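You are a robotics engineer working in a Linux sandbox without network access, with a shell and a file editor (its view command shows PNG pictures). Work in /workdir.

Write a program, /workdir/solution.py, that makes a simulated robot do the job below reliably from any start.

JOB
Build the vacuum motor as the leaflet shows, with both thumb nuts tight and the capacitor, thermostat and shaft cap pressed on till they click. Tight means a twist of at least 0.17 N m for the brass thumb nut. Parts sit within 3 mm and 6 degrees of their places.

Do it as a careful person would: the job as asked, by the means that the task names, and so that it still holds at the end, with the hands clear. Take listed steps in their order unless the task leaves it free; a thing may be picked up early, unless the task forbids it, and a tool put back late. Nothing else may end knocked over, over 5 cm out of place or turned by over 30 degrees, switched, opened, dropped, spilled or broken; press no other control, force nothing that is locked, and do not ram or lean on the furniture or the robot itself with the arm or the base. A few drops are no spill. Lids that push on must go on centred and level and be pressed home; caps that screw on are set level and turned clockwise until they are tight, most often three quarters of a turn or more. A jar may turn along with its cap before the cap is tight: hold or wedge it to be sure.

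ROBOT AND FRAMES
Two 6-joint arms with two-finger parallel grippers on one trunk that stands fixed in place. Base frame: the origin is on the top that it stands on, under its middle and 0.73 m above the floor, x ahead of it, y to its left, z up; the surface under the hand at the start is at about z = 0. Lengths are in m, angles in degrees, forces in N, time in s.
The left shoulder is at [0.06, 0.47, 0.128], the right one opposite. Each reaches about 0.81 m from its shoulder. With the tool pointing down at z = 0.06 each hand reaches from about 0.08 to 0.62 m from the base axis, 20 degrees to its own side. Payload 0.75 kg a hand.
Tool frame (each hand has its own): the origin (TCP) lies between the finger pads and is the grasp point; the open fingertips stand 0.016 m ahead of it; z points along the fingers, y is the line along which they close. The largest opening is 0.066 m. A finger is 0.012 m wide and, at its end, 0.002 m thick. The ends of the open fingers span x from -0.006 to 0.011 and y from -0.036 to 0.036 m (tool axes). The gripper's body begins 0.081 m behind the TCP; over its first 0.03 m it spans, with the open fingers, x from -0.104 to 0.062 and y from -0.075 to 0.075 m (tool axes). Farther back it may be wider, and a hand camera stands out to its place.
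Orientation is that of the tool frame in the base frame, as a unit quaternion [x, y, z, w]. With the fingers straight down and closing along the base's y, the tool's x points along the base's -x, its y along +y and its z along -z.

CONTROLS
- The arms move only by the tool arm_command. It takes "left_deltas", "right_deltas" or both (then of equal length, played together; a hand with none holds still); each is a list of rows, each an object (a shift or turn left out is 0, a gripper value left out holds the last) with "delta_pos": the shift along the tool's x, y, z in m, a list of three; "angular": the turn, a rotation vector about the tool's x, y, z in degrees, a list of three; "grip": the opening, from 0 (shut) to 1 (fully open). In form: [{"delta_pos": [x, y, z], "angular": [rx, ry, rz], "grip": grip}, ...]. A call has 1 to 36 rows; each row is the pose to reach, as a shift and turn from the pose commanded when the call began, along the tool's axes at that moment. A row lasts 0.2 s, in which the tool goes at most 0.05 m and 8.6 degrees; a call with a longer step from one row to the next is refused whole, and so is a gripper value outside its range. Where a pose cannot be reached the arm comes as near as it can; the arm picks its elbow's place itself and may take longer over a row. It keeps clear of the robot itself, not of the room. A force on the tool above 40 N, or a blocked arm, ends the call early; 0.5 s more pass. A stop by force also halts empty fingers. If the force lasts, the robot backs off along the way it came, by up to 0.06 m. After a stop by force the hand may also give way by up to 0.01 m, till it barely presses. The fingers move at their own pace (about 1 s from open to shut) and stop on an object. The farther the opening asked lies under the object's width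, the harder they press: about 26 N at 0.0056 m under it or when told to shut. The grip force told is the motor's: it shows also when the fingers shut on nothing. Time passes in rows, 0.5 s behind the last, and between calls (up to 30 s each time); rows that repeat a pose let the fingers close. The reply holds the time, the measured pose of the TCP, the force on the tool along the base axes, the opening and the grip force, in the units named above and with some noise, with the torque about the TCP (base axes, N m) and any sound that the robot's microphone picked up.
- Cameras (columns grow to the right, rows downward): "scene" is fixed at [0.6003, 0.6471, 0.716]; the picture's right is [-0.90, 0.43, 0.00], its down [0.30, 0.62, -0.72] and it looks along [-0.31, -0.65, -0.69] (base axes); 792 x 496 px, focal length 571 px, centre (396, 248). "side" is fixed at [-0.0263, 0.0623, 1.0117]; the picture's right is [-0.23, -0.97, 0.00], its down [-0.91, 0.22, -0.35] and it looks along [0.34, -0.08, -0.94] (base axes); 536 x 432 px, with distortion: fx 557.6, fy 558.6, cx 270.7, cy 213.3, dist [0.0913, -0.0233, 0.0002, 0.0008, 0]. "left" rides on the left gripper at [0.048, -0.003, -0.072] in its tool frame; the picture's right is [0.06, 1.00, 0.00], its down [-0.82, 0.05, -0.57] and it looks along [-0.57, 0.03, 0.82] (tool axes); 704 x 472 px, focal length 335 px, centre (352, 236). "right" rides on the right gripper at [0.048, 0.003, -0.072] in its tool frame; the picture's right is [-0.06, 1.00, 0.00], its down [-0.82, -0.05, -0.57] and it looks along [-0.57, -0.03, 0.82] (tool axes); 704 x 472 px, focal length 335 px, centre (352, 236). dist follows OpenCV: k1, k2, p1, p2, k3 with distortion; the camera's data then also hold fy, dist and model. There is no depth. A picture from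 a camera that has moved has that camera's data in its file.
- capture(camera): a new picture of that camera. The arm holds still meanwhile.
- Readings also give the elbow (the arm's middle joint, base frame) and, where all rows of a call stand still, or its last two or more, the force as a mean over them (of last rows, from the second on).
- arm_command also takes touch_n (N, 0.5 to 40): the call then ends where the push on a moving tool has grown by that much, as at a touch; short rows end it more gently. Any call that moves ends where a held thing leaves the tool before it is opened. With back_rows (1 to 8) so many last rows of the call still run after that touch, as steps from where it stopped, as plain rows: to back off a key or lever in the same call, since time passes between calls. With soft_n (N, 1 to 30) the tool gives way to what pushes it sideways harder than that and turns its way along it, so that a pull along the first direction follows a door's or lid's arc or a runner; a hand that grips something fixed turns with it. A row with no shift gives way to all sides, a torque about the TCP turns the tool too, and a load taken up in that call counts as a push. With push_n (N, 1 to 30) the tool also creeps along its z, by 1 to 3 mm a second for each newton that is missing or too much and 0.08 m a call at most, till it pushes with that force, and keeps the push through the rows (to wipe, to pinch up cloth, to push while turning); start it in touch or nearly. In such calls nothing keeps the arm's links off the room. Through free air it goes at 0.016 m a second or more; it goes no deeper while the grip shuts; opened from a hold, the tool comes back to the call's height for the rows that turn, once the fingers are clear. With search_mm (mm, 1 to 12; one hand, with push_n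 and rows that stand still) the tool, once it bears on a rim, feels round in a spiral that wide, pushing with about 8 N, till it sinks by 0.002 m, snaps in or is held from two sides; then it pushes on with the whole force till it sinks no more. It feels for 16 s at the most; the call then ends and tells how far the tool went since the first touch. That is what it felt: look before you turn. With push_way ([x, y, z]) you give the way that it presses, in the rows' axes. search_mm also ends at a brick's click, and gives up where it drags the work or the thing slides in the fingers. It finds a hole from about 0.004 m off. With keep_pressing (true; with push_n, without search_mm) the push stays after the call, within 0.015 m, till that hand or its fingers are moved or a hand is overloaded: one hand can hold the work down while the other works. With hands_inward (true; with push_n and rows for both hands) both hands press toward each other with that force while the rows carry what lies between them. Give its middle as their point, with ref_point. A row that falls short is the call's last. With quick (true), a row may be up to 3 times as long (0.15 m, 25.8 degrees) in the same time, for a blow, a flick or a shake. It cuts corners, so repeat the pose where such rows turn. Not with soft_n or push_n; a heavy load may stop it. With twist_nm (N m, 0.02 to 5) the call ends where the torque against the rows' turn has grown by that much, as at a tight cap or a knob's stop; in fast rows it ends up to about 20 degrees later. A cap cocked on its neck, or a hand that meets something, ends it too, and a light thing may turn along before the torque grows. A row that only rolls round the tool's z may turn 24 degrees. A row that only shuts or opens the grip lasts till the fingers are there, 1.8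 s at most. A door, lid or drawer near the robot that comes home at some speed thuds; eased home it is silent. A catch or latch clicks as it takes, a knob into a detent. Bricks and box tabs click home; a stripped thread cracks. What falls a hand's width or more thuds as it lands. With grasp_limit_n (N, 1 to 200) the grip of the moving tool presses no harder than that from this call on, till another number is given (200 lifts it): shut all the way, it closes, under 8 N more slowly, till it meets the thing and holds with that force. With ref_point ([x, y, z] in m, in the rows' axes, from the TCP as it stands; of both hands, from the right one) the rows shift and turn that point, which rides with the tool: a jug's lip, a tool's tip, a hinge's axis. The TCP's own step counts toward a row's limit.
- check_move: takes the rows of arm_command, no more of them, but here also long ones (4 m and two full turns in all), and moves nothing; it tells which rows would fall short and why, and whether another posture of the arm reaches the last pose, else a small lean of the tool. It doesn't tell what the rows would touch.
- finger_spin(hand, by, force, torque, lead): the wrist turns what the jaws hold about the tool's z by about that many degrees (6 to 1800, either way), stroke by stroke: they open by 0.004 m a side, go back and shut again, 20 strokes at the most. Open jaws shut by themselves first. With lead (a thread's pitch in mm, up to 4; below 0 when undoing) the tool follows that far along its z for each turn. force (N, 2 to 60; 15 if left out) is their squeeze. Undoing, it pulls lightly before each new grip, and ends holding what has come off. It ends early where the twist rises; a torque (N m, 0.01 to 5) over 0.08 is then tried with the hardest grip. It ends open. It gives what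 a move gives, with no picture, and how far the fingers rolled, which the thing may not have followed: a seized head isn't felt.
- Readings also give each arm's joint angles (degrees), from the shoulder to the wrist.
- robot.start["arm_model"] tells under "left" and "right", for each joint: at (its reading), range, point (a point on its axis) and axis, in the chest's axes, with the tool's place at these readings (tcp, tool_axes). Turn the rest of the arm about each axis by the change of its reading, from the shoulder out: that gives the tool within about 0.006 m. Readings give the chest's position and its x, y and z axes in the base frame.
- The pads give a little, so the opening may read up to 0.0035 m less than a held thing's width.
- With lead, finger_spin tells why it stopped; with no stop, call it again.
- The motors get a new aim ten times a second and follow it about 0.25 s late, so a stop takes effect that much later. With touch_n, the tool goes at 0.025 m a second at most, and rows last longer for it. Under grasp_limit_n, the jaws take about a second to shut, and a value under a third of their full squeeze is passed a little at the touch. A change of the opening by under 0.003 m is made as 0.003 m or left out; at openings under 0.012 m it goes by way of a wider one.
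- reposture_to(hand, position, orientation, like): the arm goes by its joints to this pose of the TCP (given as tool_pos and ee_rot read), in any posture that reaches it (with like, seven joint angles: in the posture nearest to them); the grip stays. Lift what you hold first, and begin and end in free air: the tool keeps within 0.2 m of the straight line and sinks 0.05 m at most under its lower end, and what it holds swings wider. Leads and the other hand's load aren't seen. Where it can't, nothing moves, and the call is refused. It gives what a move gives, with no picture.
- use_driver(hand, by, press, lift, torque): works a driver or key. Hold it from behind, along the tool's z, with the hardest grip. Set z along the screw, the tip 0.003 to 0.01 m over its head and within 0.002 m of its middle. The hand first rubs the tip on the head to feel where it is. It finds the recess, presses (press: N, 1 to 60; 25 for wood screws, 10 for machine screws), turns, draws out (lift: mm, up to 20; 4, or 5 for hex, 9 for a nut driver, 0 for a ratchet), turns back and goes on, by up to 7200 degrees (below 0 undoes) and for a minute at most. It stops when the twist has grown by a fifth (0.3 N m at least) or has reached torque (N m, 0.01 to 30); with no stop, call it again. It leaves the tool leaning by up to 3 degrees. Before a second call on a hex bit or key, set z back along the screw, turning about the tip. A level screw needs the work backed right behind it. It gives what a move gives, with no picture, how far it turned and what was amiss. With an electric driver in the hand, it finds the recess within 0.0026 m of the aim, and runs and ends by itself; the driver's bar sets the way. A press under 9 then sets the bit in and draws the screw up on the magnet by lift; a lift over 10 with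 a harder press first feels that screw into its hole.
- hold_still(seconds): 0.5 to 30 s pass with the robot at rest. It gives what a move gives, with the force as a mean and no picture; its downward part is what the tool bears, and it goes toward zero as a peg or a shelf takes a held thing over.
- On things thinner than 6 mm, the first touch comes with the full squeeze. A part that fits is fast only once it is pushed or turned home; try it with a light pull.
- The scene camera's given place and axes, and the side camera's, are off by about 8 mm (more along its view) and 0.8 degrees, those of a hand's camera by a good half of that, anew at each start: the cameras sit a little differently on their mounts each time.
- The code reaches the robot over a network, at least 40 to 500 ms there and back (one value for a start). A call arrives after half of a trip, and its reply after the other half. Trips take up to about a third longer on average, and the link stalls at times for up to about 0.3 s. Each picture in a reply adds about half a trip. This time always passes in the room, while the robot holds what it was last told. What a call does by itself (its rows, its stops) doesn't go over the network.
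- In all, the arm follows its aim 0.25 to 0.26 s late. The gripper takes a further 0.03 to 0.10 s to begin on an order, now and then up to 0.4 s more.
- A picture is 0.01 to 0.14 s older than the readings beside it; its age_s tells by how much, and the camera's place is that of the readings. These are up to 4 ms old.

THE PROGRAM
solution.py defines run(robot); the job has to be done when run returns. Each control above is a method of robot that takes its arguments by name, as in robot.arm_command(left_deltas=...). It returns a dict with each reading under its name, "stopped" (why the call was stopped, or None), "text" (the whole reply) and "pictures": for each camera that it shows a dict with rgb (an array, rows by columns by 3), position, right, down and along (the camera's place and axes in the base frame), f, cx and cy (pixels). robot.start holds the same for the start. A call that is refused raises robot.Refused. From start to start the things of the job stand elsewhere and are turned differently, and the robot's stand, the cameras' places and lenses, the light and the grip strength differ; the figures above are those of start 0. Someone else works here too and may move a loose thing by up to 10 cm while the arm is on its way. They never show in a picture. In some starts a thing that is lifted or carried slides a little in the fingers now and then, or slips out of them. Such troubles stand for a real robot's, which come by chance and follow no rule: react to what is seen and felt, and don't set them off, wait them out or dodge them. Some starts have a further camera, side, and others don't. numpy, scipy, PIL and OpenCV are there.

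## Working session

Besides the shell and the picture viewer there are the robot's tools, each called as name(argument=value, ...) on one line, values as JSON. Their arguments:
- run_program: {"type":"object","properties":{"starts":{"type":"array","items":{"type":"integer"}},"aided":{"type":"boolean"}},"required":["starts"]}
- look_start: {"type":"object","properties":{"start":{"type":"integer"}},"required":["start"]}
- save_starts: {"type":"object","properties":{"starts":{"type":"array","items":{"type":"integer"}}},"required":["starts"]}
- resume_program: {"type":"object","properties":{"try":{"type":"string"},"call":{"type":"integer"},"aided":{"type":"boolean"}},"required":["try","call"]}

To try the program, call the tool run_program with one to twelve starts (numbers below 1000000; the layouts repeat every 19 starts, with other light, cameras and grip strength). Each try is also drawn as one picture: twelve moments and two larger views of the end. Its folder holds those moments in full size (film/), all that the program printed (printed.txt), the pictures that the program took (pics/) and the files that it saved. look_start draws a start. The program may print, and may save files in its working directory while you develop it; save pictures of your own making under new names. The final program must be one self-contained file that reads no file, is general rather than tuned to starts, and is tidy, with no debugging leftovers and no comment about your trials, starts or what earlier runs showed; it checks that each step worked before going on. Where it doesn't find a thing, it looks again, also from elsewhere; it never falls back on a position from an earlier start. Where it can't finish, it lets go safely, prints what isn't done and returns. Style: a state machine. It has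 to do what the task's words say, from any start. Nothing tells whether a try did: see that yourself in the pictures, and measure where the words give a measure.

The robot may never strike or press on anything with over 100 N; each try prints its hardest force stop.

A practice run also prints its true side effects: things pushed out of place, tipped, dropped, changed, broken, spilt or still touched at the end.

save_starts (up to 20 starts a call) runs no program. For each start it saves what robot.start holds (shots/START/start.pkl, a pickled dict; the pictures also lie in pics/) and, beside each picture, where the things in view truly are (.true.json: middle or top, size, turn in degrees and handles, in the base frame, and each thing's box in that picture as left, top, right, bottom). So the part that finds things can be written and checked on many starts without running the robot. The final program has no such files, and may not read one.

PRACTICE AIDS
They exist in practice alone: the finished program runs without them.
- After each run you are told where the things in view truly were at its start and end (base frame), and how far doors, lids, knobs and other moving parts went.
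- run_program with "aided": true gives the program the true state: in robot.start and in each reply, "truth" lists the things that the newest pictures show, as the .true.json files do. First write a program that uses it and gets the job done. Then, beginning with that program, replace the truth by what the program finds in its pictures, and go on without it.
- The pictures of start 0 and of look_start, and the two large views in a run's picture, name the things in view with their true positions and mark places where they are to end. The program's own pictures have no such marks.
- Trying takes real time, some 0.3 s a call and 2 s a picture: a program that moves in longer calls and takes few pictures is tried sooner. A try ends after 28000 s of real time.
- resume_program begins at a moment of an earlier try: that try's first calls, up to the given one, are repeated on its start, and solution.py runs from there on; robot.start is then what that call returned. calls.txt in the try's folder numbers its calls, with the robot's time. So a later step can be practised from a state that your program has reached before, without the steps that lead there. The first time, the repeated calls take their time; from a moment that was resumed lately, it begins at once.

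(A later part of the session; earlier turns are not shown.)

```bash
cd /workdir && cat src/80_track.py src/75_steps.py src/70_plan.py
```

```text
# ---------------------------------------------------------------- following a held part

def sight_noise(frame, slender=False):
    """How far a good fit may be off: little across the line of sight, more along it, most for slender things."""
    shifts = np.array([0.6, 0.6, 50 if slender else 6]) * np.linalg.norm(frame[:3, 3])
    return variance(shifts, 2 if slender else 0.3, swing(Z, frame[:3, 3]))


class Carry:
    """A part in the fingers, and where its goal lies as the arm that holds it reckons.

    The unknowns are four poses: the part's in the hand, that of the goal on a perfect motor,
    that of the other hand's camera, and the play of the member that the part meets at the goal.
    """

    def __init__(self, scene, move):
        self.scene, self.arm, self.kind, self.grasp = scene, move.arm, move.source.kind, move.grasp
        self.held, self.spot, self.eye, self.play = inverse(move.grasp.frame), scene.housing, np.eye(4), np.eye(4)
        self.place, self.members, self.mates = np.eye(4), [], []
        self.doubt = np.zeros((24, 24))
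        self.loosen(2.0, 4.0)

    @property
    def part(self):
        return self.arm.tool @ self.held

    @property
    def goal(self):
        return self.spot @ self.play

    @property
    def offset(self):
        """The part's pose as seen from its goal."""
        return inverse(self.goal) @ self.part

    @property
    def holds(self):
        return self.arm.width > 0.4 * self.grasp.width

    def loosen(self, slide, swivel):
        """Allows for the part having slid and swivelled between the pads."""
        pinch = TIP - 0.004 * Z - self.held[:3, 3]
        self.doubt[:6, :6] += variance(np.array([1, 0.15, 1]) * slide, np.array([0.3, 1, 0.3]) * swivel, pivot=pinch)

    def drift(self, millimetres):
        """Allows for the housing having been pushed, and for the arm not having moved quite as it read."""
        self.doubt[6:12, 6:12] += variance(millimetres, 0.3 * millimetres)

    def aim_at(self, place, mates):
        """Takes a place on the housing as the goal."""
        self.spot, self.place, self.play, self.mates = self.spot @ inverse(self.place) @ place, place, np.eye(4), mates
        self.members = [(shape, inverse(place) @ seat) for shape, seat in self.scene.built]
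        self.doubt[6:], self.doubt[:, 6:] = 0, 0
        self.doubt[6:12, 6:12] = variance(3, 1)
        if ARMATURE in mates:
            self.doubt[18:, 18:] = variance(0.4, (0.8, 0.8, 0.01), pivot=(0.05 - place[2, 3]) * Z)
        elif mates:
            self.doubt[18:, 18:] = variance(0.5, (0.2, 0.2, 0.7), pivot=inverse(place)[:3, 3] * [1, 1, 0])

    def measure(self, picture, body, least=0.4, **options):
        """Fits the "part", the "motor" or the "mate" in a picture and learns from that; returns the fit if it is good."""
        tool, own = self.arm.tool, picture.arm is self.arm

        def predict(change, body=body):
            held, spot, eye, play = (nudge(*pair) for pair in zip((self.held, self.spot, self.eye, self.play), change.reshape(4, 6)))
            return inverse(tool @ self.arm.mount if own else eye) @ {"part": tool @ held, "motor": spot, "mate": spot @ play}[body]

        pieces = [("part", self.kind.shape, np.eye(4))] + [
            ("mate" if shape in self.mates else "motor", shape, seat) for shape, seat in self.members]
        frames = {name: predict(np.zeros(24), name) for name in ("part", "motor", "mate")}
        members = [(shape, seat) for name, shape, seat in pieces if name == body]
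        screens = [(shape, frames[name] @ seat) for name, shape, seat in pieces if name != body]
        screens += [] if own else hand_at(frames["part"] @ inverse(self.held), self.grasp.width)
        noise = functools.partial(sight_noise, slender=body == "mate")
        found, change, doubt = fit_and_learn(picture, members, predict, self.doubt, noise, screens=screens, **options)
        if found.score < least or found.shown < 0.15:
            return None
        self.held, self.spot, self.eye, self.play = (
            nudge(*pair) for pair in zip((self.held, self.spot, self.eye, self.play), change.reshape(4, 6)))
        self.doubt = doubt
        return found

    def check(self, picture):
        """Finds the part in its own hand's picture, whether it has stayed put in the fingers or slid."""
        slid = copy.copy(self)
        slid.doubt = self.doubt.copy()
        slid.loosen(3, 6)
        self.loosen(0.3, 1)
        near, far = self.measure(picture, "part", tries=9), slid.measure(picture, "part", slide=30, tries=24)
        if not self.holds or not (near or far):
            raise Trouble("the part is not in the fingers")
        if far and far.score > (near.score + 0.05 if near else 0):
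            vars(self).update(vars(slid))

    def watch(self, picture):
        """Learns from a picture of either hand; returns whether it showed the motor."""
        if picture.arm is not self.arm:
            self.eye = self.spot @ inverse(self.scene.housing @ self.place) @ picture.camera
            self.doubt[12:18], self.doubt[:, 12:18] = 0, 0
            self.doubt[12:18, 12:18] = variance(4, 1)
        motor = self.measure(picture, "motor", tries=9)
        if motor and self.mates:
            self.measure(picture, "mate", tries=9)
        if motor and picture.arm is not self.arm:
            self.measure(picture, "part", tries=9)
        return motor is not None

    def tool_for(self, frame, grasp=None):
        """The tool pose that brings the part to a pose; a round part leaves the hand turned as it is, or as a grasp has it."""
        if not self.kind.period:
            part = self.part if grasp is None else frame @ grasp @ self.held
            frame = pose(swing(part[:3, 2], frame[:3, 2]) @ part[:3, :3], frame[:3, 3])
        return frame @ inverse(self.held)

    def tool_at(self, height, aside=(0, 0)):
        """The tool pose that holds the part upright at a height above the goal."""
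        return self.tool_for(self.spot @ pose(about(Z, heading(self.play[:3, 0])), self.play[:3, 3] + [*aside, height]))

    def coaxial(self):
        """The tool pose with the fingertips at the goal and the wrist's axis upright, or as nearly so as the arm reaches."""
        wrist = self.arm.wrist_at(self.arm.tool)
        axes = swing(wrist[:3, 2], -self.spot[:3, 2]) @ wrist[:3, :3]
        return self.arm.within_reach(pose(axes, self.goal[:3, 3] - axes[:, 2] * TIP[2]) @ inverse(wrist) @ self.arm.tool)

    def sweep(self, opening):
        """The ends of the nearest range of angles through which the wrist can roll clear of the motor."""
        joints, rolls = self.arm.joints, np.arange(-162, 163, 3)
        motor = np.vstack([apply(self.spot @ seat, shape.cloud) for shape, seat in self.members])
        free = [hand_distances(motor, self.arm.tool_at(np.r_[joints[:5], roll]), opening).min() > 0.002 for roll in rolls]
        ranges = [rolls[run] for run, in ndimage.find_objects(ndimage.label(free)[0])]
        nearest = min(ranges, key=lambda each: abs(each - joints[5]).min(), default=joints[5:])
        return nearest[0] - 2, nearest[-1] + 2

    def sink(self, height, aside, slack):
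        """Lowers the part to a height above the goal, with a little more push if it lags; returns whether it got there."""
        self.arm.glide(self.tool_at(height, aside), pace=0.004, free=False)
        if 0 < self.offset[2, 3] - height - slack < 0.0025:
            self.arm.shove(self.tool_at(self.offset[2, 3] - 0.003, self.offset[:2, 3]))
        return self.offset[2, 3] < height + slack

    def way_up(self, step):
        """How far the part has to rise to be free of the motor."""
        return max(step.gates[0][0] + HOVER + step.place[2, 3] - self.place[2, 3] - self.offset[2, 3], 0) if self.members else 0


def lookout(scene, arm, target, blockers, obstacles, unlike=()):
    """Tool poses from which the arm's camera has a free view of some points, the best first.

    blockers are (shape, pose) bodies that may hide them; unlike are lines of sight that are known already.
    The higher the points are, the more room the picture leaves for what is under them.
    """
    middle, options = target.mean(0), []
    dip = 12 + 85 * middle[2]
    for distance, slant, aside in itertools.product((0.17, 0.2, 0.24, 0.29), (34, 48, 62), range(-60, 61, 20)):
        towards = heading(middle - arm.shoulder) + aside
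        tool = viewpoint(arm, middle, distance, tool_axes(slant - dip, towards), about(Y, -dip)[:, 2])
        joints = arm.joints_for(tool)
        if arm.spare(joints) > 2 and min(scene.clearance(tool, OPENING, obstacles)) > 0.02:
            to_camera, line = inverse(tool @ arm.mount), about(Z, towards)[:, 0]
            covered = hidden(apply(to_camera, target), [(shape, to_camera @ frame) for shape, frame in blockers]).mean()
            likeness = max([(unit(line[:2]) @ unit(known[:2])) ** 2 for known in unlike], default=0)
            options.append((2 * covered + likeness + 5 * distance + abs(aside) / 150 + abs(slant - 53) / 60, tool))
    return [tool for _, tool in sorted(options, key=lambda option: option[0])]


# ---------------------------------------------------------------- the leaflet

HOVER = 0.018
THREAD_START = 0.006
ELBOWROOM = 0.006
SNUG_TWIST, LEAST_TWIST, FULL_TWIST = 0.09, 0.28, 0.32
FREE_TURNING, MOST_TURNING = 1500, 3600


class Step:
    """A part goes to a place on the housing.

    On its way down something has to enter at each gate: a height above the place, and the members that it meets there.
    """

    def __init__(self, name, place, gates, yaw=0, ending="rest", leans=(-50, 50), drop=0):
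        self.kind, self.ending, self.leans = KINDS[name], ending, leans
        self.place = pose(about(Z, yaw), np.array(place) * MM)
        self.gates, self.drop = [(height * MM, mates) for height, mates in gates], drop * MM

    def site(self, scene, thing):
        frame = scene.housing @ shift(z=self.drop) @ self.place
        return Site(scene, self.kind, frame, round_about(scene.obstacles([thing]), frame[:3, 3]),
                    self.gates[0][0] + HOVER, 0.007, 0.0005, self.leans, 110 if self.ending == "screw" else 168)


STEPS = [
    Step("thermostat", (27, -41.8, DECK), [(5.5, [])], ending="click", leans=(-30, 30)),
    Step("capacitor", (-26, -40.9, DECK), [(5.7, [])], ending="click", leans=(-30, 30)),
    Step("bearing", (0, 0, DECK), [(4.6, [])], drop=2),
    *[Step("steel spacer", (s * STUD, 0, DECK), [(114, [rod])]) for s, rod in zip(SIDES, RODS)],
    Step("field coil", (0, 0, 69), [(82, RODS)]),
    Step("armature", (0, 0, 32), [(73, [COIL]), (24, [])], leans=(-56, 56)),
    Step("brush plate", (0, 0, 98.2), [(77, [ARMATURE]), (60, RODS), (22.5, [])]),
    *[Step("brush", (0, s * PIN, 120.4), [(11.5, [PLATE])], yaw=90 - 90 * s) for s in SIDES],
    *[Step("nylon spacer", (s * STUD, 0, 120.4), [(37.6, [rod])]) for s, rod in zip(SIDES, RODS)],
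    Step("end bracket", (0, 0, 139.4), [(52.6, [ARMATURE]), (18.6, RODS)]),
    *[Step("thumb nut", (s * STUD, 0, 145.2), [(12.8, [rod])], ending="screw", leans=(0, 10)) for s, rod in zip(SIDES, RODS)],
    Step("bearing", (0, 0, 145.2), [(46.8, [ARMATURE]), (4.7, [BRACKET])], drop=2),
    Step("fan", (0, 0, 158), [(34, [ARMATURE])]),
    Step("shaft cap", (0, 0, 182), [(10, [ARMATURE])], ending="click", leans=(-30, 30))]


# ---------------------------------------------------------------- choosing arm, grasp and resting places

class Grasp:
    """A way to hold a part: frame is the tool's pose in the part's frame, bite how far the tips pass the pinch."""

    def __init__(self, grip, lean, bite):
        y, z, across, width = grip
        axes = tool_axes(lean, across - 90)
        self.frame = pose(axes, np.array([0, y, z]) * MM - axes @ (TIP - bite * MM * Z))
        self.grip, self.width, self.lean = grip, width * MM, lean
        self.cost = (5 - bite) / 6


@functools.lru_cache(maxsize=None)
def grasps_of(kind):
    leans = [lean for lean in range(-180, 180, 5) if lean % 10 == 0 or abs(lean) in (5, 45, 135)]
    grasps = [Grasp(grip, lean, bite) for grip in kind.grips for lean in leans for bite in (5, 3, 1)]
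    return [grasp for grasp in grasps if hand_distances(kind.shape.cloud, grasp.frame, grasp.width + 0.003).min() > 0]


def round_about(obstacles, place):
    """The obstacles that matter to a hand at a place; the farther ones are thinned out."""
    away = np.linalg.norm(obstacles[:, :2] - place[:2], axis=1)
    close = (away < 0.07) & (obstacles[:, 2] > place[2] - 0.025)
    return np.vstack([obstacles[close], thinned(obstacles[~close & (away < 0.26)], 0.008)])


class Site:
    """A place at which a part is taken or left: the hand must be free there and up to rise above it.

    A choice is the index of an arm and a grasp. Its cost is a hopeful guess until it has been settled.
    """

    def __init__(self, scene, kind, frame, obstacles, rise=0.045, slack=0.014, least=0.002, leans=(-58, 58), roll=168):
        self.scene, self.kind, self.frame, self.obstacles = scene, kind, frame, obstacles
        self.rise, self.slack, self.least = rise, slack, least
        self.choices, self.frames, self.stances = list(itertools.product(scene.arms, grasps_of(kind))), frame @ kind.twins(), {}
        tools = self.frames @ np.array([grasp.frame for grasp in grasps_of(kind)])[:, None]
        self.strains = np.vstack([self.strains_of(arm, tools, leans, roll) for arm in scene.arms])
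        self.costs = self.strains.min(1) + 0.4

    def opening(self, grasp):
        return min(grasp.width + self.slack, OPENING)

    def strains_of(self, arm, tools, leans, roll):
        """For each grasp and each of the part's like poses, how awkward it is for the arm; infinite if out of reach."""
        lean, askew = np.degrees(np.arctan2(-tools[..., 2, 0], -tools[..., 2, 2])), abs(tools[..., 2, 1])
        usable = (lean > leans[0] - 2) & (lean < leans[1] + 2) & (askew < 0.55)
        joints = arm.joints_for(np.array([tools[usable], shift(z=self.rise) @ tools[usable]]), 1)
        spare, (twist, _, rolled) = arm.spare(joints).min(0), abs(joints[0, :, 3:].T)
        strains = 2 * askew + abs(lean - leans[1] / 5) / (10 + 1.2 * leans[1]) + np.where(usable, 0, np.inf)
        strains[usable] += np.where((spare > 2) & (rolled < roll), 4 / np.maximum(spare, 1) + twist / 120 + rolled / 500, np.inf)
        return strains.astype(np.float32)

    def settle(self, choice):
        """Finds the best of the part's like poses for a choice, and its true cost; returns whether that was news."""
        if choice in self.stances:
            return False
        (arm, grasp), strains = self.choices[choice], self.strains[choice]
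        self.costs[choice], self.stances[choice] = np.inf, None
        for twin in np.argsort(strains):
            if strains[twin] + 0.4 < self.costs[choice]:
                tool = self.frames[twin] @ grasp.frame
                cost, over = strains[twin] + self.crowding(tool, grasp), shift(z=self.rise) @ tool
                if cost < self.costs[choice]:
                    cost += 2 * (self.scene.way_out(arm, over, self.opening(grasp), self.obstacles) is None)
                if cost < self.costs[choice]:
                    self.costs[choice], self.stances[choice] = cost, self.frames[twin]
        return True

    def crowding(self, tool, grasp):
        fingers = body = 1.0
        for height in np.linspace(0, self.rise, 2 + int(self.rise / 0.04)):
            fingers, body = np.minimum((fingers, body), self.scene.clearance(shift(z=height) @ tool, self.opening(grasp), self.obstacles))
            if fingers < self.least - 0.0015 or body < 0.003:
                return math.inf
        return 0.002 / (fingers - self.least + 0.002) + 0.003 / body + (0.006 / body) ** 3


class Move:
    """One arm takes a part at one site and leaves it at another."""

    def __init__(self, source, choice, target):
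        self.source, self.choice, self.target = source, choice, target
        self.arm, self.grasp = source.choices[choice]
        self.start, self.end = source.stances.get(choice), target.stances.get(choice)
        self.cost = self.grasp.cost + source.costs[choice] + target.costs[choice]


def hopeful_chain(source, stops, goal, dislikes):
    """The cheapest moves from the source to the goal, by the costs as they are known so far."""
    sites = [goal] + stops
    costs, onward = np.array([site.costs for site in sites]), np.r_[0, np.full(len(stops), np.inf)]
    for _ in range(4):
        in_hand = dislikes + (costs + onward[:, None]).min(0)
        onward[1:] = (costs[1:] + in_hand).min(1)
    chain, site = [], source
    while site is not goal and (site.costs + in_hand).min() < np.inf:
        choice = (site.costs + in_hand).argmin()
        chain.append(Move(site, choice, sites[(costs[:, choice] + onward).argmin()]))
        site = chain[-1].target
    return chain


def best_chain(source, stops, goal, toll):
    """Settles the costs along the hopeful chain until it holds. Each move costs a toll, and more if its like has failed."""
    failures = [sum(used is arm and abs(failed.lean - grasp.lean) < 12 for used, failed in source.scene.failed) for arm, grasp in source.choices]
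    dislikes = np.float32([toll + grasp.cost for _, grasp in source.choices]) + np.float32(failures)
    while True:
        chain = hopeful_chain(source, stops, goal, dislikes)
        ends = [(site, move.choice) for move in chain for site in (move.source, move.target)]
        if not any(site.settle(choice) for site, choice in ends[-1:] + ends):
            return chain


def free_spots(scene, thing, obstacles, count=5):
    """Places on the bench with the most room for the part and for the hand, not near each other."""
    grid = np.mgrid[0.10:0.46:0.012, -0.36:0.36:0.012].reshape(2, -1).T
    room, elbowroom = (cKDTree(points[:, :2]).query(grid)[0] for points in (obstacles, obstacles[obstacles[:, 2] > 0.1]))
    edge = abs(np.minimum(grid - scene.mat[0], scene.mat[1] - grid).min(1))
    reach = np.min([np.linalg.norm(grid - arm.shoulder[:2], axis=1) for arm in scene.arms], 0)
    size = min(thing.kind.shape.radius, 0.05)
    worth = np.minimum(room - size, 0.055) - 0.06 * abs(grid[:, 1]) + 0.2 * np.minimum(reach - 0.3, 0) + np.minimum(elbowroom - 0.1, 0) / 2
    worth[(edge < size + 0.012) | (room < size + 0.012)] = -np.inf
    spots = []
    while len(spots) < count and worth.max() > -np.inf:
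        spots.append(grid[worth.argmax()])
        worth[np.linalg.norm(grid - spots[-1], axis=1) < 0.09] = -np.inf
    return spots


def rests(scene, kind, spot, obstacles):
    """The sites at which a part can be put down at a spot, upright or on its side."""
    shape, obstacles = kind.shape, round_about(obstacles, np.r_[spot, 0])
    plan = cKDTree(obstacles[:, :2])
    for rotation in itertools.chain(*kind.postures(30)):
        cloud = (shape.cloud - shape.centre) @ rotation.T
        cloud += [*spot, scene.ground(spot) - cloud[:, 2].min()]
        level = np.ptp(scene.ground(cloud[cloud[:, 2] < cloud[:, 2].min() + 0.014], 0.006)) == 0
        if rotation[2, 2] > -0.01 and level and plan.query(cloud[::4, :2])[0].min() > 0.01:
            yield Site(scene, kind, pose(rotation, cloud[0] - rotation @ shape.cloud[0]), obstacles)


def next_move(scene, thing, goal, toll):
    """The move that takes a part to its goal or, if no grasp suits both ends, to a better resting place."""
    obstacles = scene.obstacles([thing])
    sunk = 0 if thing.slant else scene.ground(thing.centre) - apply(thing.frame, thing.kind.shape.cloud)[:, 2].min()
    source = Site(scene, thing.kind, shift(z=np.clip(sunk, -0.004, 0.012)) @ thing.frame, round_about(obstacles, thing.frame[:3, 3]))
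    chain = best_chain(source, [], goal, toll)
    if not chain or chain[0].cost > goal.costs.min() + 3 + toll:
        stops = [site for spot in free_spots(scene, thing, obstacles) for site in rests(scene, thing.kind, spot, obstacles)]
        chain = best_chain(source, stops, goal, toll)
    return chain[0] if chain else None
```

```bash
cd /workdir && cat src/60_scene.py src/30_parts.py src/35_kinds.py
```

```text
# ---------------------------------------------------------------- what is known of the bench

MAT_TOP = 0.012
SIGHT = unit(np.array([-0.24, 0, 1]))
SIGHT_IN_PICTURE = np.array([0, -0.2, 1])


def thinned(points, spacing):
    return points[np.unique(np.round(points / spacing).astype(np.int64) @ [1, 1 << 12, 1 << 24], return_index=True)[1]]


class Scene:
    """The things, the growing motor and the arms' errors, which are estimated with the housing's place."""

    def __init__(self, arms):
        self.arms = arms
        self.things, self.failed = [], []
        self.built = [(shape, np.eye(4)) for shape in [HOUSING] + RODS]
        self.housing = None
        self.mat = np.array([[0.15, -0.45], [0.50, 0.45]])
        self.place = np.zeros(3)
        self.doubt = np.diag(np.r_[Arm.ERROR_SPREAD, Arm.ERROR_SPREAD, 30, 30, 10] ** 2)
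        self.fixtures = [post(0, 0, 0.025, 0, 0.45), post(0, 0, 0.055, 0, 0.025)] + [
            post(*arm.shoulder[:2], radius, low, high) for arm in arms
            for radius, low, high in ((0.115, 0, 0.024), (0.075, 0.024, 0.17))]
        self.keep_out = [post(*arm.shoulder[:2], 0.105, 0.024, 0.19) for arm in arms] + [post(0, 0, 0.06, 0.024, 0.45)]

    @staticmethod
    def housing_at(place):
        return pose(about(Z, place[2]), (place[0] * MM, place[1] * MM, MAT_TOP))

    def other(self, arm):
        return self.arms[arm is self.arms[0]]

    def put_housing(self, frame, doubt=(30, 30, 10)):
        self.housing = frame
        self.place = np.r_[frame[:2, 3] / MM, heading(frame[:3, 0])]
        self.doubt[-3:], self.doubt[:, -3:] = 0, 0
        self.doubt[-3:, -3:] = np.diag(np.square(doubt))

    def find_housing(self, picture, stir=0.0, least=0.5, learn=True, **options):
        """Fits the motor in a picture, given how many millimetres it may have moved, and learns from the fit."""
        arm, size = picture.arm, len(Arm.ERROR_SPREAD)
        first = self.arms.index(arm) * size
        state = np.r_[self.arms[0].errors, self.arms[1].errors, self.place]

        def predict(change):
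            values = state + change
            return inverse(arm.tool_at(picture.joints, values[first:first + size]) @ arm.mount) @ self.housing_at(values[-3:])

        doubt = self.doubt + np.diag(np.r_[np.zeros(2 * size), stir, stir, stir] ** 2)
        found, change, doubt = fit_and_learn(picture, self.built, predict, doubt, lambda _: variance(0.4, 0.2), **options)
        if found.score < least or found.shown < 0.2:
            return None
        if learn:
            self.arms[0].errors, self.arms[1].errors, self.place = np.split(state + change, [size, 2 * size])
            self.doubt, self.housing = doubt, self.housing_at(self.place)
        return found

    def find_motor(self, pictures):
        """Finds the motor again in pictures of the bench."""
        centre = apply(self.housing, DECK * MM * Z)
        ranked = sorted(pictures, key=lambda picture: angle_between(apply(inverse(picture.camera), centre), SIGHT_IN_PICTURE))
        if not any([self.find_housing(picture, stir=4 * (rank == 0) + 1, slide=20, tries=18) for rank, picture in enumerate(ranked[:3])]):
            deck = find_deck(pictures, self)
            ranked = sorted(pictures, key=lambda picture: angle_between(apply(inverse(picture.camera), deck), SIGHT_IN_PICTURE))
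            before = self.housing
            self.put_housing(sight_housing(ranked[0], self, deck))
            if not self.calibrate(ranked[:4]):
                self.put_housing(before)

    def shows(self, picture, shape, seat):
        """Whether a picture shows a part at its seat on the motor."""
        screens = [(shape, inverse(picture.camera) @ self.housing @ seat)]
        motor = (self.find_housing(picture, stir=2, least=0.42, tries=9, screens=screens)
                 or self.find_housing(picture, stir=8, slide=45, tries=36))
        if motor is None:
            return False
        expected, screens = motor.frame @ seat, [(member, motor.frame @ place) for member, place in self.built]
        found = fit(picture, [(shape, np.eye(4))], expected, certainty(1.2, 1.5), screens, tries=9)
        return found.score > 0.5 and found.shown > 0.4 and np.linalg.norm(gap(expected @ shift(*shape.centre), found.frame @ shift(*shape.centre))[:3]) < 0.003

    def calibrate(self, pictures):
        """Learns from the clearest pictures first; returns in how many the housing was found."""
        fits = [(self.find_housing(picture, slide=60, tries=45, learn=False), picture) for picture in pictures]
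        ranked = sorted((pair for pair in fits if pair[0]), key=lambda pair: -pair[0].score)
        return sum(bool(self.find_housing(picture, slide=60, tries=45, least=0.58)) for _, picture in ranked)

    def ground(self, points, margin=0.0):
        """The height of the table or the mat under the points."""
        flat = np.asarray(points)[..., :2]
        return MAT_TOP * ((flat > self.mat[0] - margin) & (flat < self.mat[1] + margin)).all(-1)

    def sunk(self, points):
        """How deep the deepest of the points lies in the mat."""
        return np.c_[points[:, :2] - self.mat[0], self.mat[1] - points[:, :2], MAT_TOP - points[:, 2]].min(1).max()

    def bodies(self):
        return [(shape, self.housing @ place) for shape, place in self.built]

    def obstacles(self, ignore=()):
        clouds = [apply(thing.frame, thing.kind.shape.cloud) for thing in self.things if thing not in ignore]
        motor = [apply(self.housing @ place, shape.cloud) for shape, place in self.built if self.housing is not None]
        return thinned(np.vstack(clouds + motor + self.fixtures + self.keep_out), 0.003)

    def headroom(self, points):
        """How far points stay above the bench and short of the leaflet that leans behind the mat."""
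        leaflet = (self.mat[1, 0] + 0.015 - points[..., 0]) * 0.88 + points[..., 2] * 0.47
        return np.minimum(points[..., 2] - self.ground(points, 0.003), leaflet).min(-1)

    def clearance(self, tool, opening, obstacles, load=None):
        """The least distances from the room of the fingers, and of the gripper's body and a (shape, pose) load."""
        fingers, body = hand_distances(obstacles, tool, opening)
        finger_corners, body_corners = hand_corners(opening)
        fingers = min(fingers, self.headroom(apply(tool, finger_corners)) + 0.002)
        body = min(body, self.headroom(apply(tool, body_corners)))
        if load:
            shape, frame = load[0], tool @ load[1]
            outside = abs((obstacles - frame[:3, 3]) @ frame[:3, :3] - shape.centre) - (shape.box[1] - shape.centre)
            body = min(body, outside.T.max(0).min(), self.headroom(apply(frame, shape.cloud)))
        return fingers, body

    def way_out(self, arm, tool, opening, obstacles, load=None):
        """Joint readings along a straight way from a tight place into free air, or None."""
        tight = min(self.clearance(tool, opening, obstacles, load))
        if tight > 0.02:
            return []
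        for way in [Z, -tool[:3, 2]] + [unit(up * Z + about(Z, side)[:, 0]) for up in (1, 0.2) for side in range(0, 360, 45)]:
            tools = np.array([shift(*way * length) @ tool for length in np.arange(0.012, 0.2, 0.012)])
            spare = arm.spare(arm.backward(tools))
            for count, each in enumerate(tools):
                room = min(self.clearance(each, opening, obstacles, load))
                if spare[count] < 0 or room < max(tight - 0.0015, min(0.7 * tight, 0.01)):
                    break
                if room > 0.024:
                    return [arm.joints_for(passed) for passed in tools[:count + 1]]
        return None

    def route(self, arm, goal, opening, load=None):
        """Legs of joint readings that lead to a tool pose clear of everything, or None."""
        obstacles = np.vstack([self.obstacles(), self.other(arm).cloud()])
        out, into = (self.way_out(arm, tool, opening, obstacles, load) or [] for tool in (arm.tool, goal))
        into = into[::-1] + [arm.joints_for(goal)]
        start, end = ([arm.joints] + out)[-1], into[0]
        nooks = [(tool[:3, 3], min(self.clearance(tool, opening, obstacles, load))) for tool in map(arm.tool_at, (start, end))]
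        if nooks[1][1] < 0.002:
            return None

        def clear(joints):
            tool = arm.tool_at(joints)
            needed = min(room - 0.002 + 0.08 * np.linalg.norm(tool[:3, 3] - place) for place, room in nooks)
            return min(self.clearance(tool, opening, obstacles, load)) > min(needed, 0.017)

        def free(a, b):
            count = math.ceil(abs(b - a).max() / 1.5) + 1
            return all(clear(a + share * (b - a)) for share in sorted(np.arange(1, count + 1) / count, key=lambda share: abs(share - 0.5)))

        def raised(joints, height):
            tool = arm.tool_at(joints)
            inward = unit((arm.shoulder - tool[:3, 3]) * [1, 1, 0])
            for back in (0, 0.02, 0.04, 0.07, 0.1) if height else ():
                higher = arm.joints_for(shift(*(inward * back + Z * height)) @ tool)
                if arm.spare(higher) > -2 and abs(higher - joints).max() < 60:
                    return [higher]
            return []

        hubs = [np.r_[joints[0], -22, 100, 0, 85, joints[5]] for joints in (start, end)]
        plain = ([start] + raised(start, up) + middle + raised(end, down) + [end]
                 for up, down in sorted(itertools.product((0, 0.05, 0.11, 0.2), repeat=2), key=sum) for middle in ([], hubs))
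        path = next((path for path in plain if all(map(free, path, path[1:]))), None) or groped(start, end, hubs, free)
        return path and [leg for leg in (out, path[1:], into[1:]) if leg]


def groped(start, end, hubs, free):
    """A path through joint space, or None: trees of free steps grow from both ends until they meet."""
    chance, trees, weights = np.random.default_rng(0), ([[start]], [[end]]), np.array([1, 1, 1, 0.5, 0.5, 0.3])

    def nearest(tree, joints):
        return tree[np.linalg.norm((np.array([branch[-1] for branch in tree]) - joints) * weights, axis=1).argmin()]

    for attempt in range(3000):
        side = attempt % 2
        middle = (start, end)[side] + chance.random() * (hubs[chance.integers(2)] - (start, end)[side])
        aim = np.clip(middle + chance.normal(size=6) * 12 / weights, Arm.LOWEST + 3, Arm.HIGHEST - 3)
        branch = nearest(trees[side], aim)
        joints = branch[-1] + (aim - branch[-1]) * min(1, chance.choice((3, 12)) / np.linalg.norm((aim - branch[-1]) * weights))
        if free(branch[-1], joints):
            trees[side].append(branch + [joints])
            other = nearest(trees[1 - side], joints)
            if free(joints, other[-1]):
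                steps, path = (branch + [joints] + other[::-1])[::1 - 2 * side], [start]
                while len(steps) > 1:
                    steps = steps[next((k for k in range(len(steps) - 1, 1, -1) if free(steps[0], steps[k])), 1):]
                    path.append(steps[0])
                return path
    return None


def viewpoint(arm, target, distance, axes, sight=SIGHT):
    """The tool pose that shows the target along a line of sight; the usual one passes just beyond the fingertips."""
    return pose(axes, target - axes @ (distance * sight + arm.mount[:3, 3]))
# ---------------------------------------------------------------- the parts, measured in millimetres

STUD, PIN, DECK = 38, 42.5, 44
STUD_HOLES = [(-STUD, 0, 3.4), (STUD, 0, 3.4)]


def frame_of_blocks(x, y, width, depth, wall, low, high, paint):
    left, right, near, far = x - width / 2, x + width / 2, y - depth / 2, y + depth / 2
    return [block(xs, ys, low, high, paint) for xs, ys in (
        ((left, right), (near, near + wall)), ((left, right), (far - wall, far)),
        ((left, left + wall), (near, far)), ((right - wall, right), (near, far)))]


def windings(low, high):
    pieces = []
    for middle in (90, 270):
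        angles = np.radians(middle + np.linspace(-55, 55, 5))
        for a, b in zip(angles, angles[1:]):
            corners = [(r * math.cos(t), r * math.sin(t)) for r, t in ((20.8, a), (27.8, a), (27.8, b), (20.8, b))]
            pieces.append(Solid(low, high, "copper", outline=corners))
    return pieces


def span(sign, a, b):
    return sorted((sign * a, sign * b))


SIDES = (-1, 1)
HOUSING = Shape(
    disc(127.7, 37.6, DECK, "grey", "steel", bore=9.6), disc(132.2, 10, 37.6, "steel"),
    disc(35.7, DECK, DECK + 4.6, "grey", bore=26.7),
    disc(22.7, DECK, DECK + 5.5, "black", bore=16.5, at=(27, -41.8)),
    *frame_of_blocks(-26, -40.9, 26.3, 19.4, 2.7, DECK, DECK + 5.7, "black"), step=2)
DRUM, SOCKETS = Shape(*HOUSING.solids[:3], step=2), Shape(*HOUSING.solids[3:])
RODS = [Shape(disc(5.1, DECK, 143.6, "steel", at=(s * STUD, 0)), disc(6, 143.6, 158, "steel", at=(s * STUD, 0))) for s in SIDES]
THERMOSTAT = Shape(disc(15.6, 0, 17, "black"), disc(15.6, 17, 22, "steel"), step=1)
CAPACITOR = Shape(block((-10, 10), (-6.25, 6.25), 0, 24, "yellow"), step=1)
BEARING = Shape(disc(26, 0, 11.8, "steel", bore=21), disc(21, 0.1, 11.7, "red", bore=15),
                disc(15, 0, 11.8, "steel", bore=9.6), step=1)
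SPACER = Shape(disc(16, 0, 32, "steel", bore=6.5), step=1)
COIL = Shape(plate([(46, 11), (24.7, 27.7)], 7, 29, "iron", holes=STUD_HOLES + [(0, 0, 19.5)]),
             *windings(0, 7), *windings(29, 36))
ARMATURE = Shape(
    disc(9, 0, 22, "steel"), disc(13, 22, 29, "steel"), disc(25, 29, 39, "copper", top=31), disc(35.6, 39, 67, "iron"),
    disc(32.5, 67, 80.6, "copper", top=26), disc(22.3, 80.6, 105.7, "copper"), disc(9, 105.7, 160, "steel"))
PLATE = Shape(
    plate([(47, 9), (14, 24.1)], 17, 22, "brown", holes=STUD_HOLES + [(0, 0, 12.75)]),
    *[block((-12.1, 12.1), span(s, 20, 52), 17, 22, "brown") for s in SIDES],
    *[block(span(t, 8.5, 11.7), span(s, 16.2, 46), 22, 26.2, "brown") for s in SIDES for t in SIDES],
    *[disc(3.8, 22, 33, "brass", at=(0, s * PIN)) for s in SIDES],
    *[disc(16, 0, 17, "brown", at=(s * STUD, 0), bore=6.8) for s in SIDES])
BRUSH = Shape(disc(16, 0, 17.8, "black", bore=5.5), block((-8, 8), (-24.5, -6), 0, 18, "brass"),
              block((-3.2, 3.2), (-29, -24.5), 3, 14, "black"), step=1)
NYLON = Shape(disc(16, 0, 18.6, "white", bore=6.4), step=1)
BRACKET = Shape(
    plate([(49, 10.1), (15, 26.7)], 0, 5.7, "grey", holes=STUD_HOLES + [(0, 0, 7.6)]),
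    disc(35.8, 5.7, 10.4, "grey", bore=26.5), *[block((-12, 12), span(s, 21.9, 26.7), 5.7, 13.6, "grey") for s in SIDES])
NUT = Shape(disc(22, 10, 22, "brass", bore=5.8), disc(14.4, 0, 10, "brass", bore=5.8), step=1)
BLADE = np.array([(9.4, -1), (24.5, -1), (24.5, 1), (9.4, 1)])
FAN = Shape(disc(50, 0, 2.5, "white", bore=9.7), disc(19.2, 2.5, 24, "white", bore=9.7),
            *[Solid(2.5, 13.5, "white", outline=BLADE @ about(Z, angle)[:2, :2]) for angle in range(0, 360, 45)])
CAP = Shape(disc(17.2, 0, 10, "red", bore=9.6), disc(17.2, 10, 12.3, "red"), disc(17.2, 12.3, 14.6, "red", top=13.5), step=1)
STAND = Shape(disc(44, 0, 27, "wood", bore=10.2))


class Kind:
    """A sort of part.

    It looks the same after a turn by period about its z (0: by any angle) and, if it flips, upside down.
    It can rest with any of ups pointing up. keys are the paints that give it away.
    Each grip is the y and z of a place to pinch, the heading along which the fingers close, and the width there.
    Its weight in newtons is given where the arm sags under it.
    """

    def __init__(self, name, count, shape, keys, ups, grips, period=0, flips=False, weight=0):
        self.name, self.count, self.shape, self.keys = name, count, shape, keys
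        self.ups, self.grips, self.period, self.flips, self.weight = ups, grips, period, flips, weight
        self.over = shift(*shape.centre) @ pose(about(Y, 180)) @ shift(*-shape.centre)

    def postures(self, step):
        """For each way in which it can rest on a level top, rotations that cover its headings."""
        for up in self.ups:
            full = (self.period or step) if abs(up[2]) > 0.99 else 180 if self.flips and self.period < 360 else 360
            yield [about(Z, yaw) @ swing(up, Z) for yaw in np.arange(0, full, step)]

    @functools.lru_cache(maxsize=None)
    def twins(self, step=10):
        """The poses, in its own frame, in which it looks as it did."""
        turns = [pose(about(Z, angle)) for angle in np.arange(0, 360, self.period or step)]
        return np.array(turns + [twin @ self.over for twin in turns if self.flips])

    def nearest_twin(self, frame, other):
        """Of the poses that look like the frame, the one that is turned least from the other."""
        twins = frame @ self.twins()
        twin = twins[np.argmax((twins[:, :3, :3] * other[:3, :3]).sum((1, 2)))]
        return twin if self.period else pose(swing(other[:3, 2], twin[:3, 2]) @ other[:3, :3], twin[:3, 3])

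    def difference(self, a, b):
        """By how many degrees two of its poses differ visibly."""
        return math.degrees(np.linalg.norm(gap(self.nearest_twin(a, b), b)[3:]))


class Thing:
    """A loose part; slant tells by how many degrees it is propped up on the mat's edge, mark how sure its top is."""

    def __init__(self, kind, frame, slant=0, mark=0.0):
        self.kind, self.frame, self.slant, self.mark = kind, frame, slant, mark

    @property
    def centre(self):
        return apply(self.frame, self.kind.shape.centre)

    @property
    def marked(self):
        """Whether its top is known, which for the capacitor takes a look at its print."""
        return self.kind.shape is not CAPACITOR or self.mark > 0.04


KINDS = {kind.name: kind for kind in (
    Kind("thermostat", 1, THERMOSTAT, ("black", "steel"), (Z, -Z, X), [(0, 18, 90, 15.6)]),
    Kind("capacitor", 1, CAPACITOR, ("yellow",), (Z, X, Y), [(0, 19, 90, 12.5), (0, 19, 0, 20)], 180),
    Kind("bearing", 2, BEARING, ("red", "steel"), (Z, X), [(0, 9, 90, 26)], 0, True),
    Kind("steel spacer", 2, SPACER, ("steel",), (Z, X), [(0, 23, 90, 16)], 0, True),
    Kind("field coil", 1, COIL, ("copper",), (Z, Y), [(0, 22, 90, 55.4)], 180, True, 2.5),
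    Kind("armature", 1, ARMATURE, ("copper",), (X,), [(0, 91, 90, 22.3), (0, 55, 90, 35.6)], weight=2.5),
    Kind("brush plate", 1, PLATE, ("brown",), (Z, -Z), [(33, 23, 0, 24.2), (33, 23, 180, 24.2)], 180),
    Kind("brush", 2, BRUSH, ("brass",), (Z, X), [(-9, 12, 0, 16), (-9, 12, 180, 16)], 360, True),
    Kind("nylon spacer", 2, NYLON, ("white",), (Z, X), [(0, 12, 90, 16)], 0, True),
    Kind("end bracket", 1, BRACKET, ("grey",), (Z, -Z), [(0, 9, 90, 53.4)], 180),
    Kind("thumb nut", 2, NUT, ("brass",), (Z, -Z, X), [(0, 17, 90, 22)]),
    Kind("fan", 1, FAN, ("white",), (Z, -Z), [(0, 20.5, 90, 19.2)], 45),
    Kind("shaft cap", 1, CAP, ("red",), (Z, -Z, X), [(0, 8.5, 90, 17.2)]),
    Kind("stand", 1, STAND, ("wood",), (Z,), []))}
```

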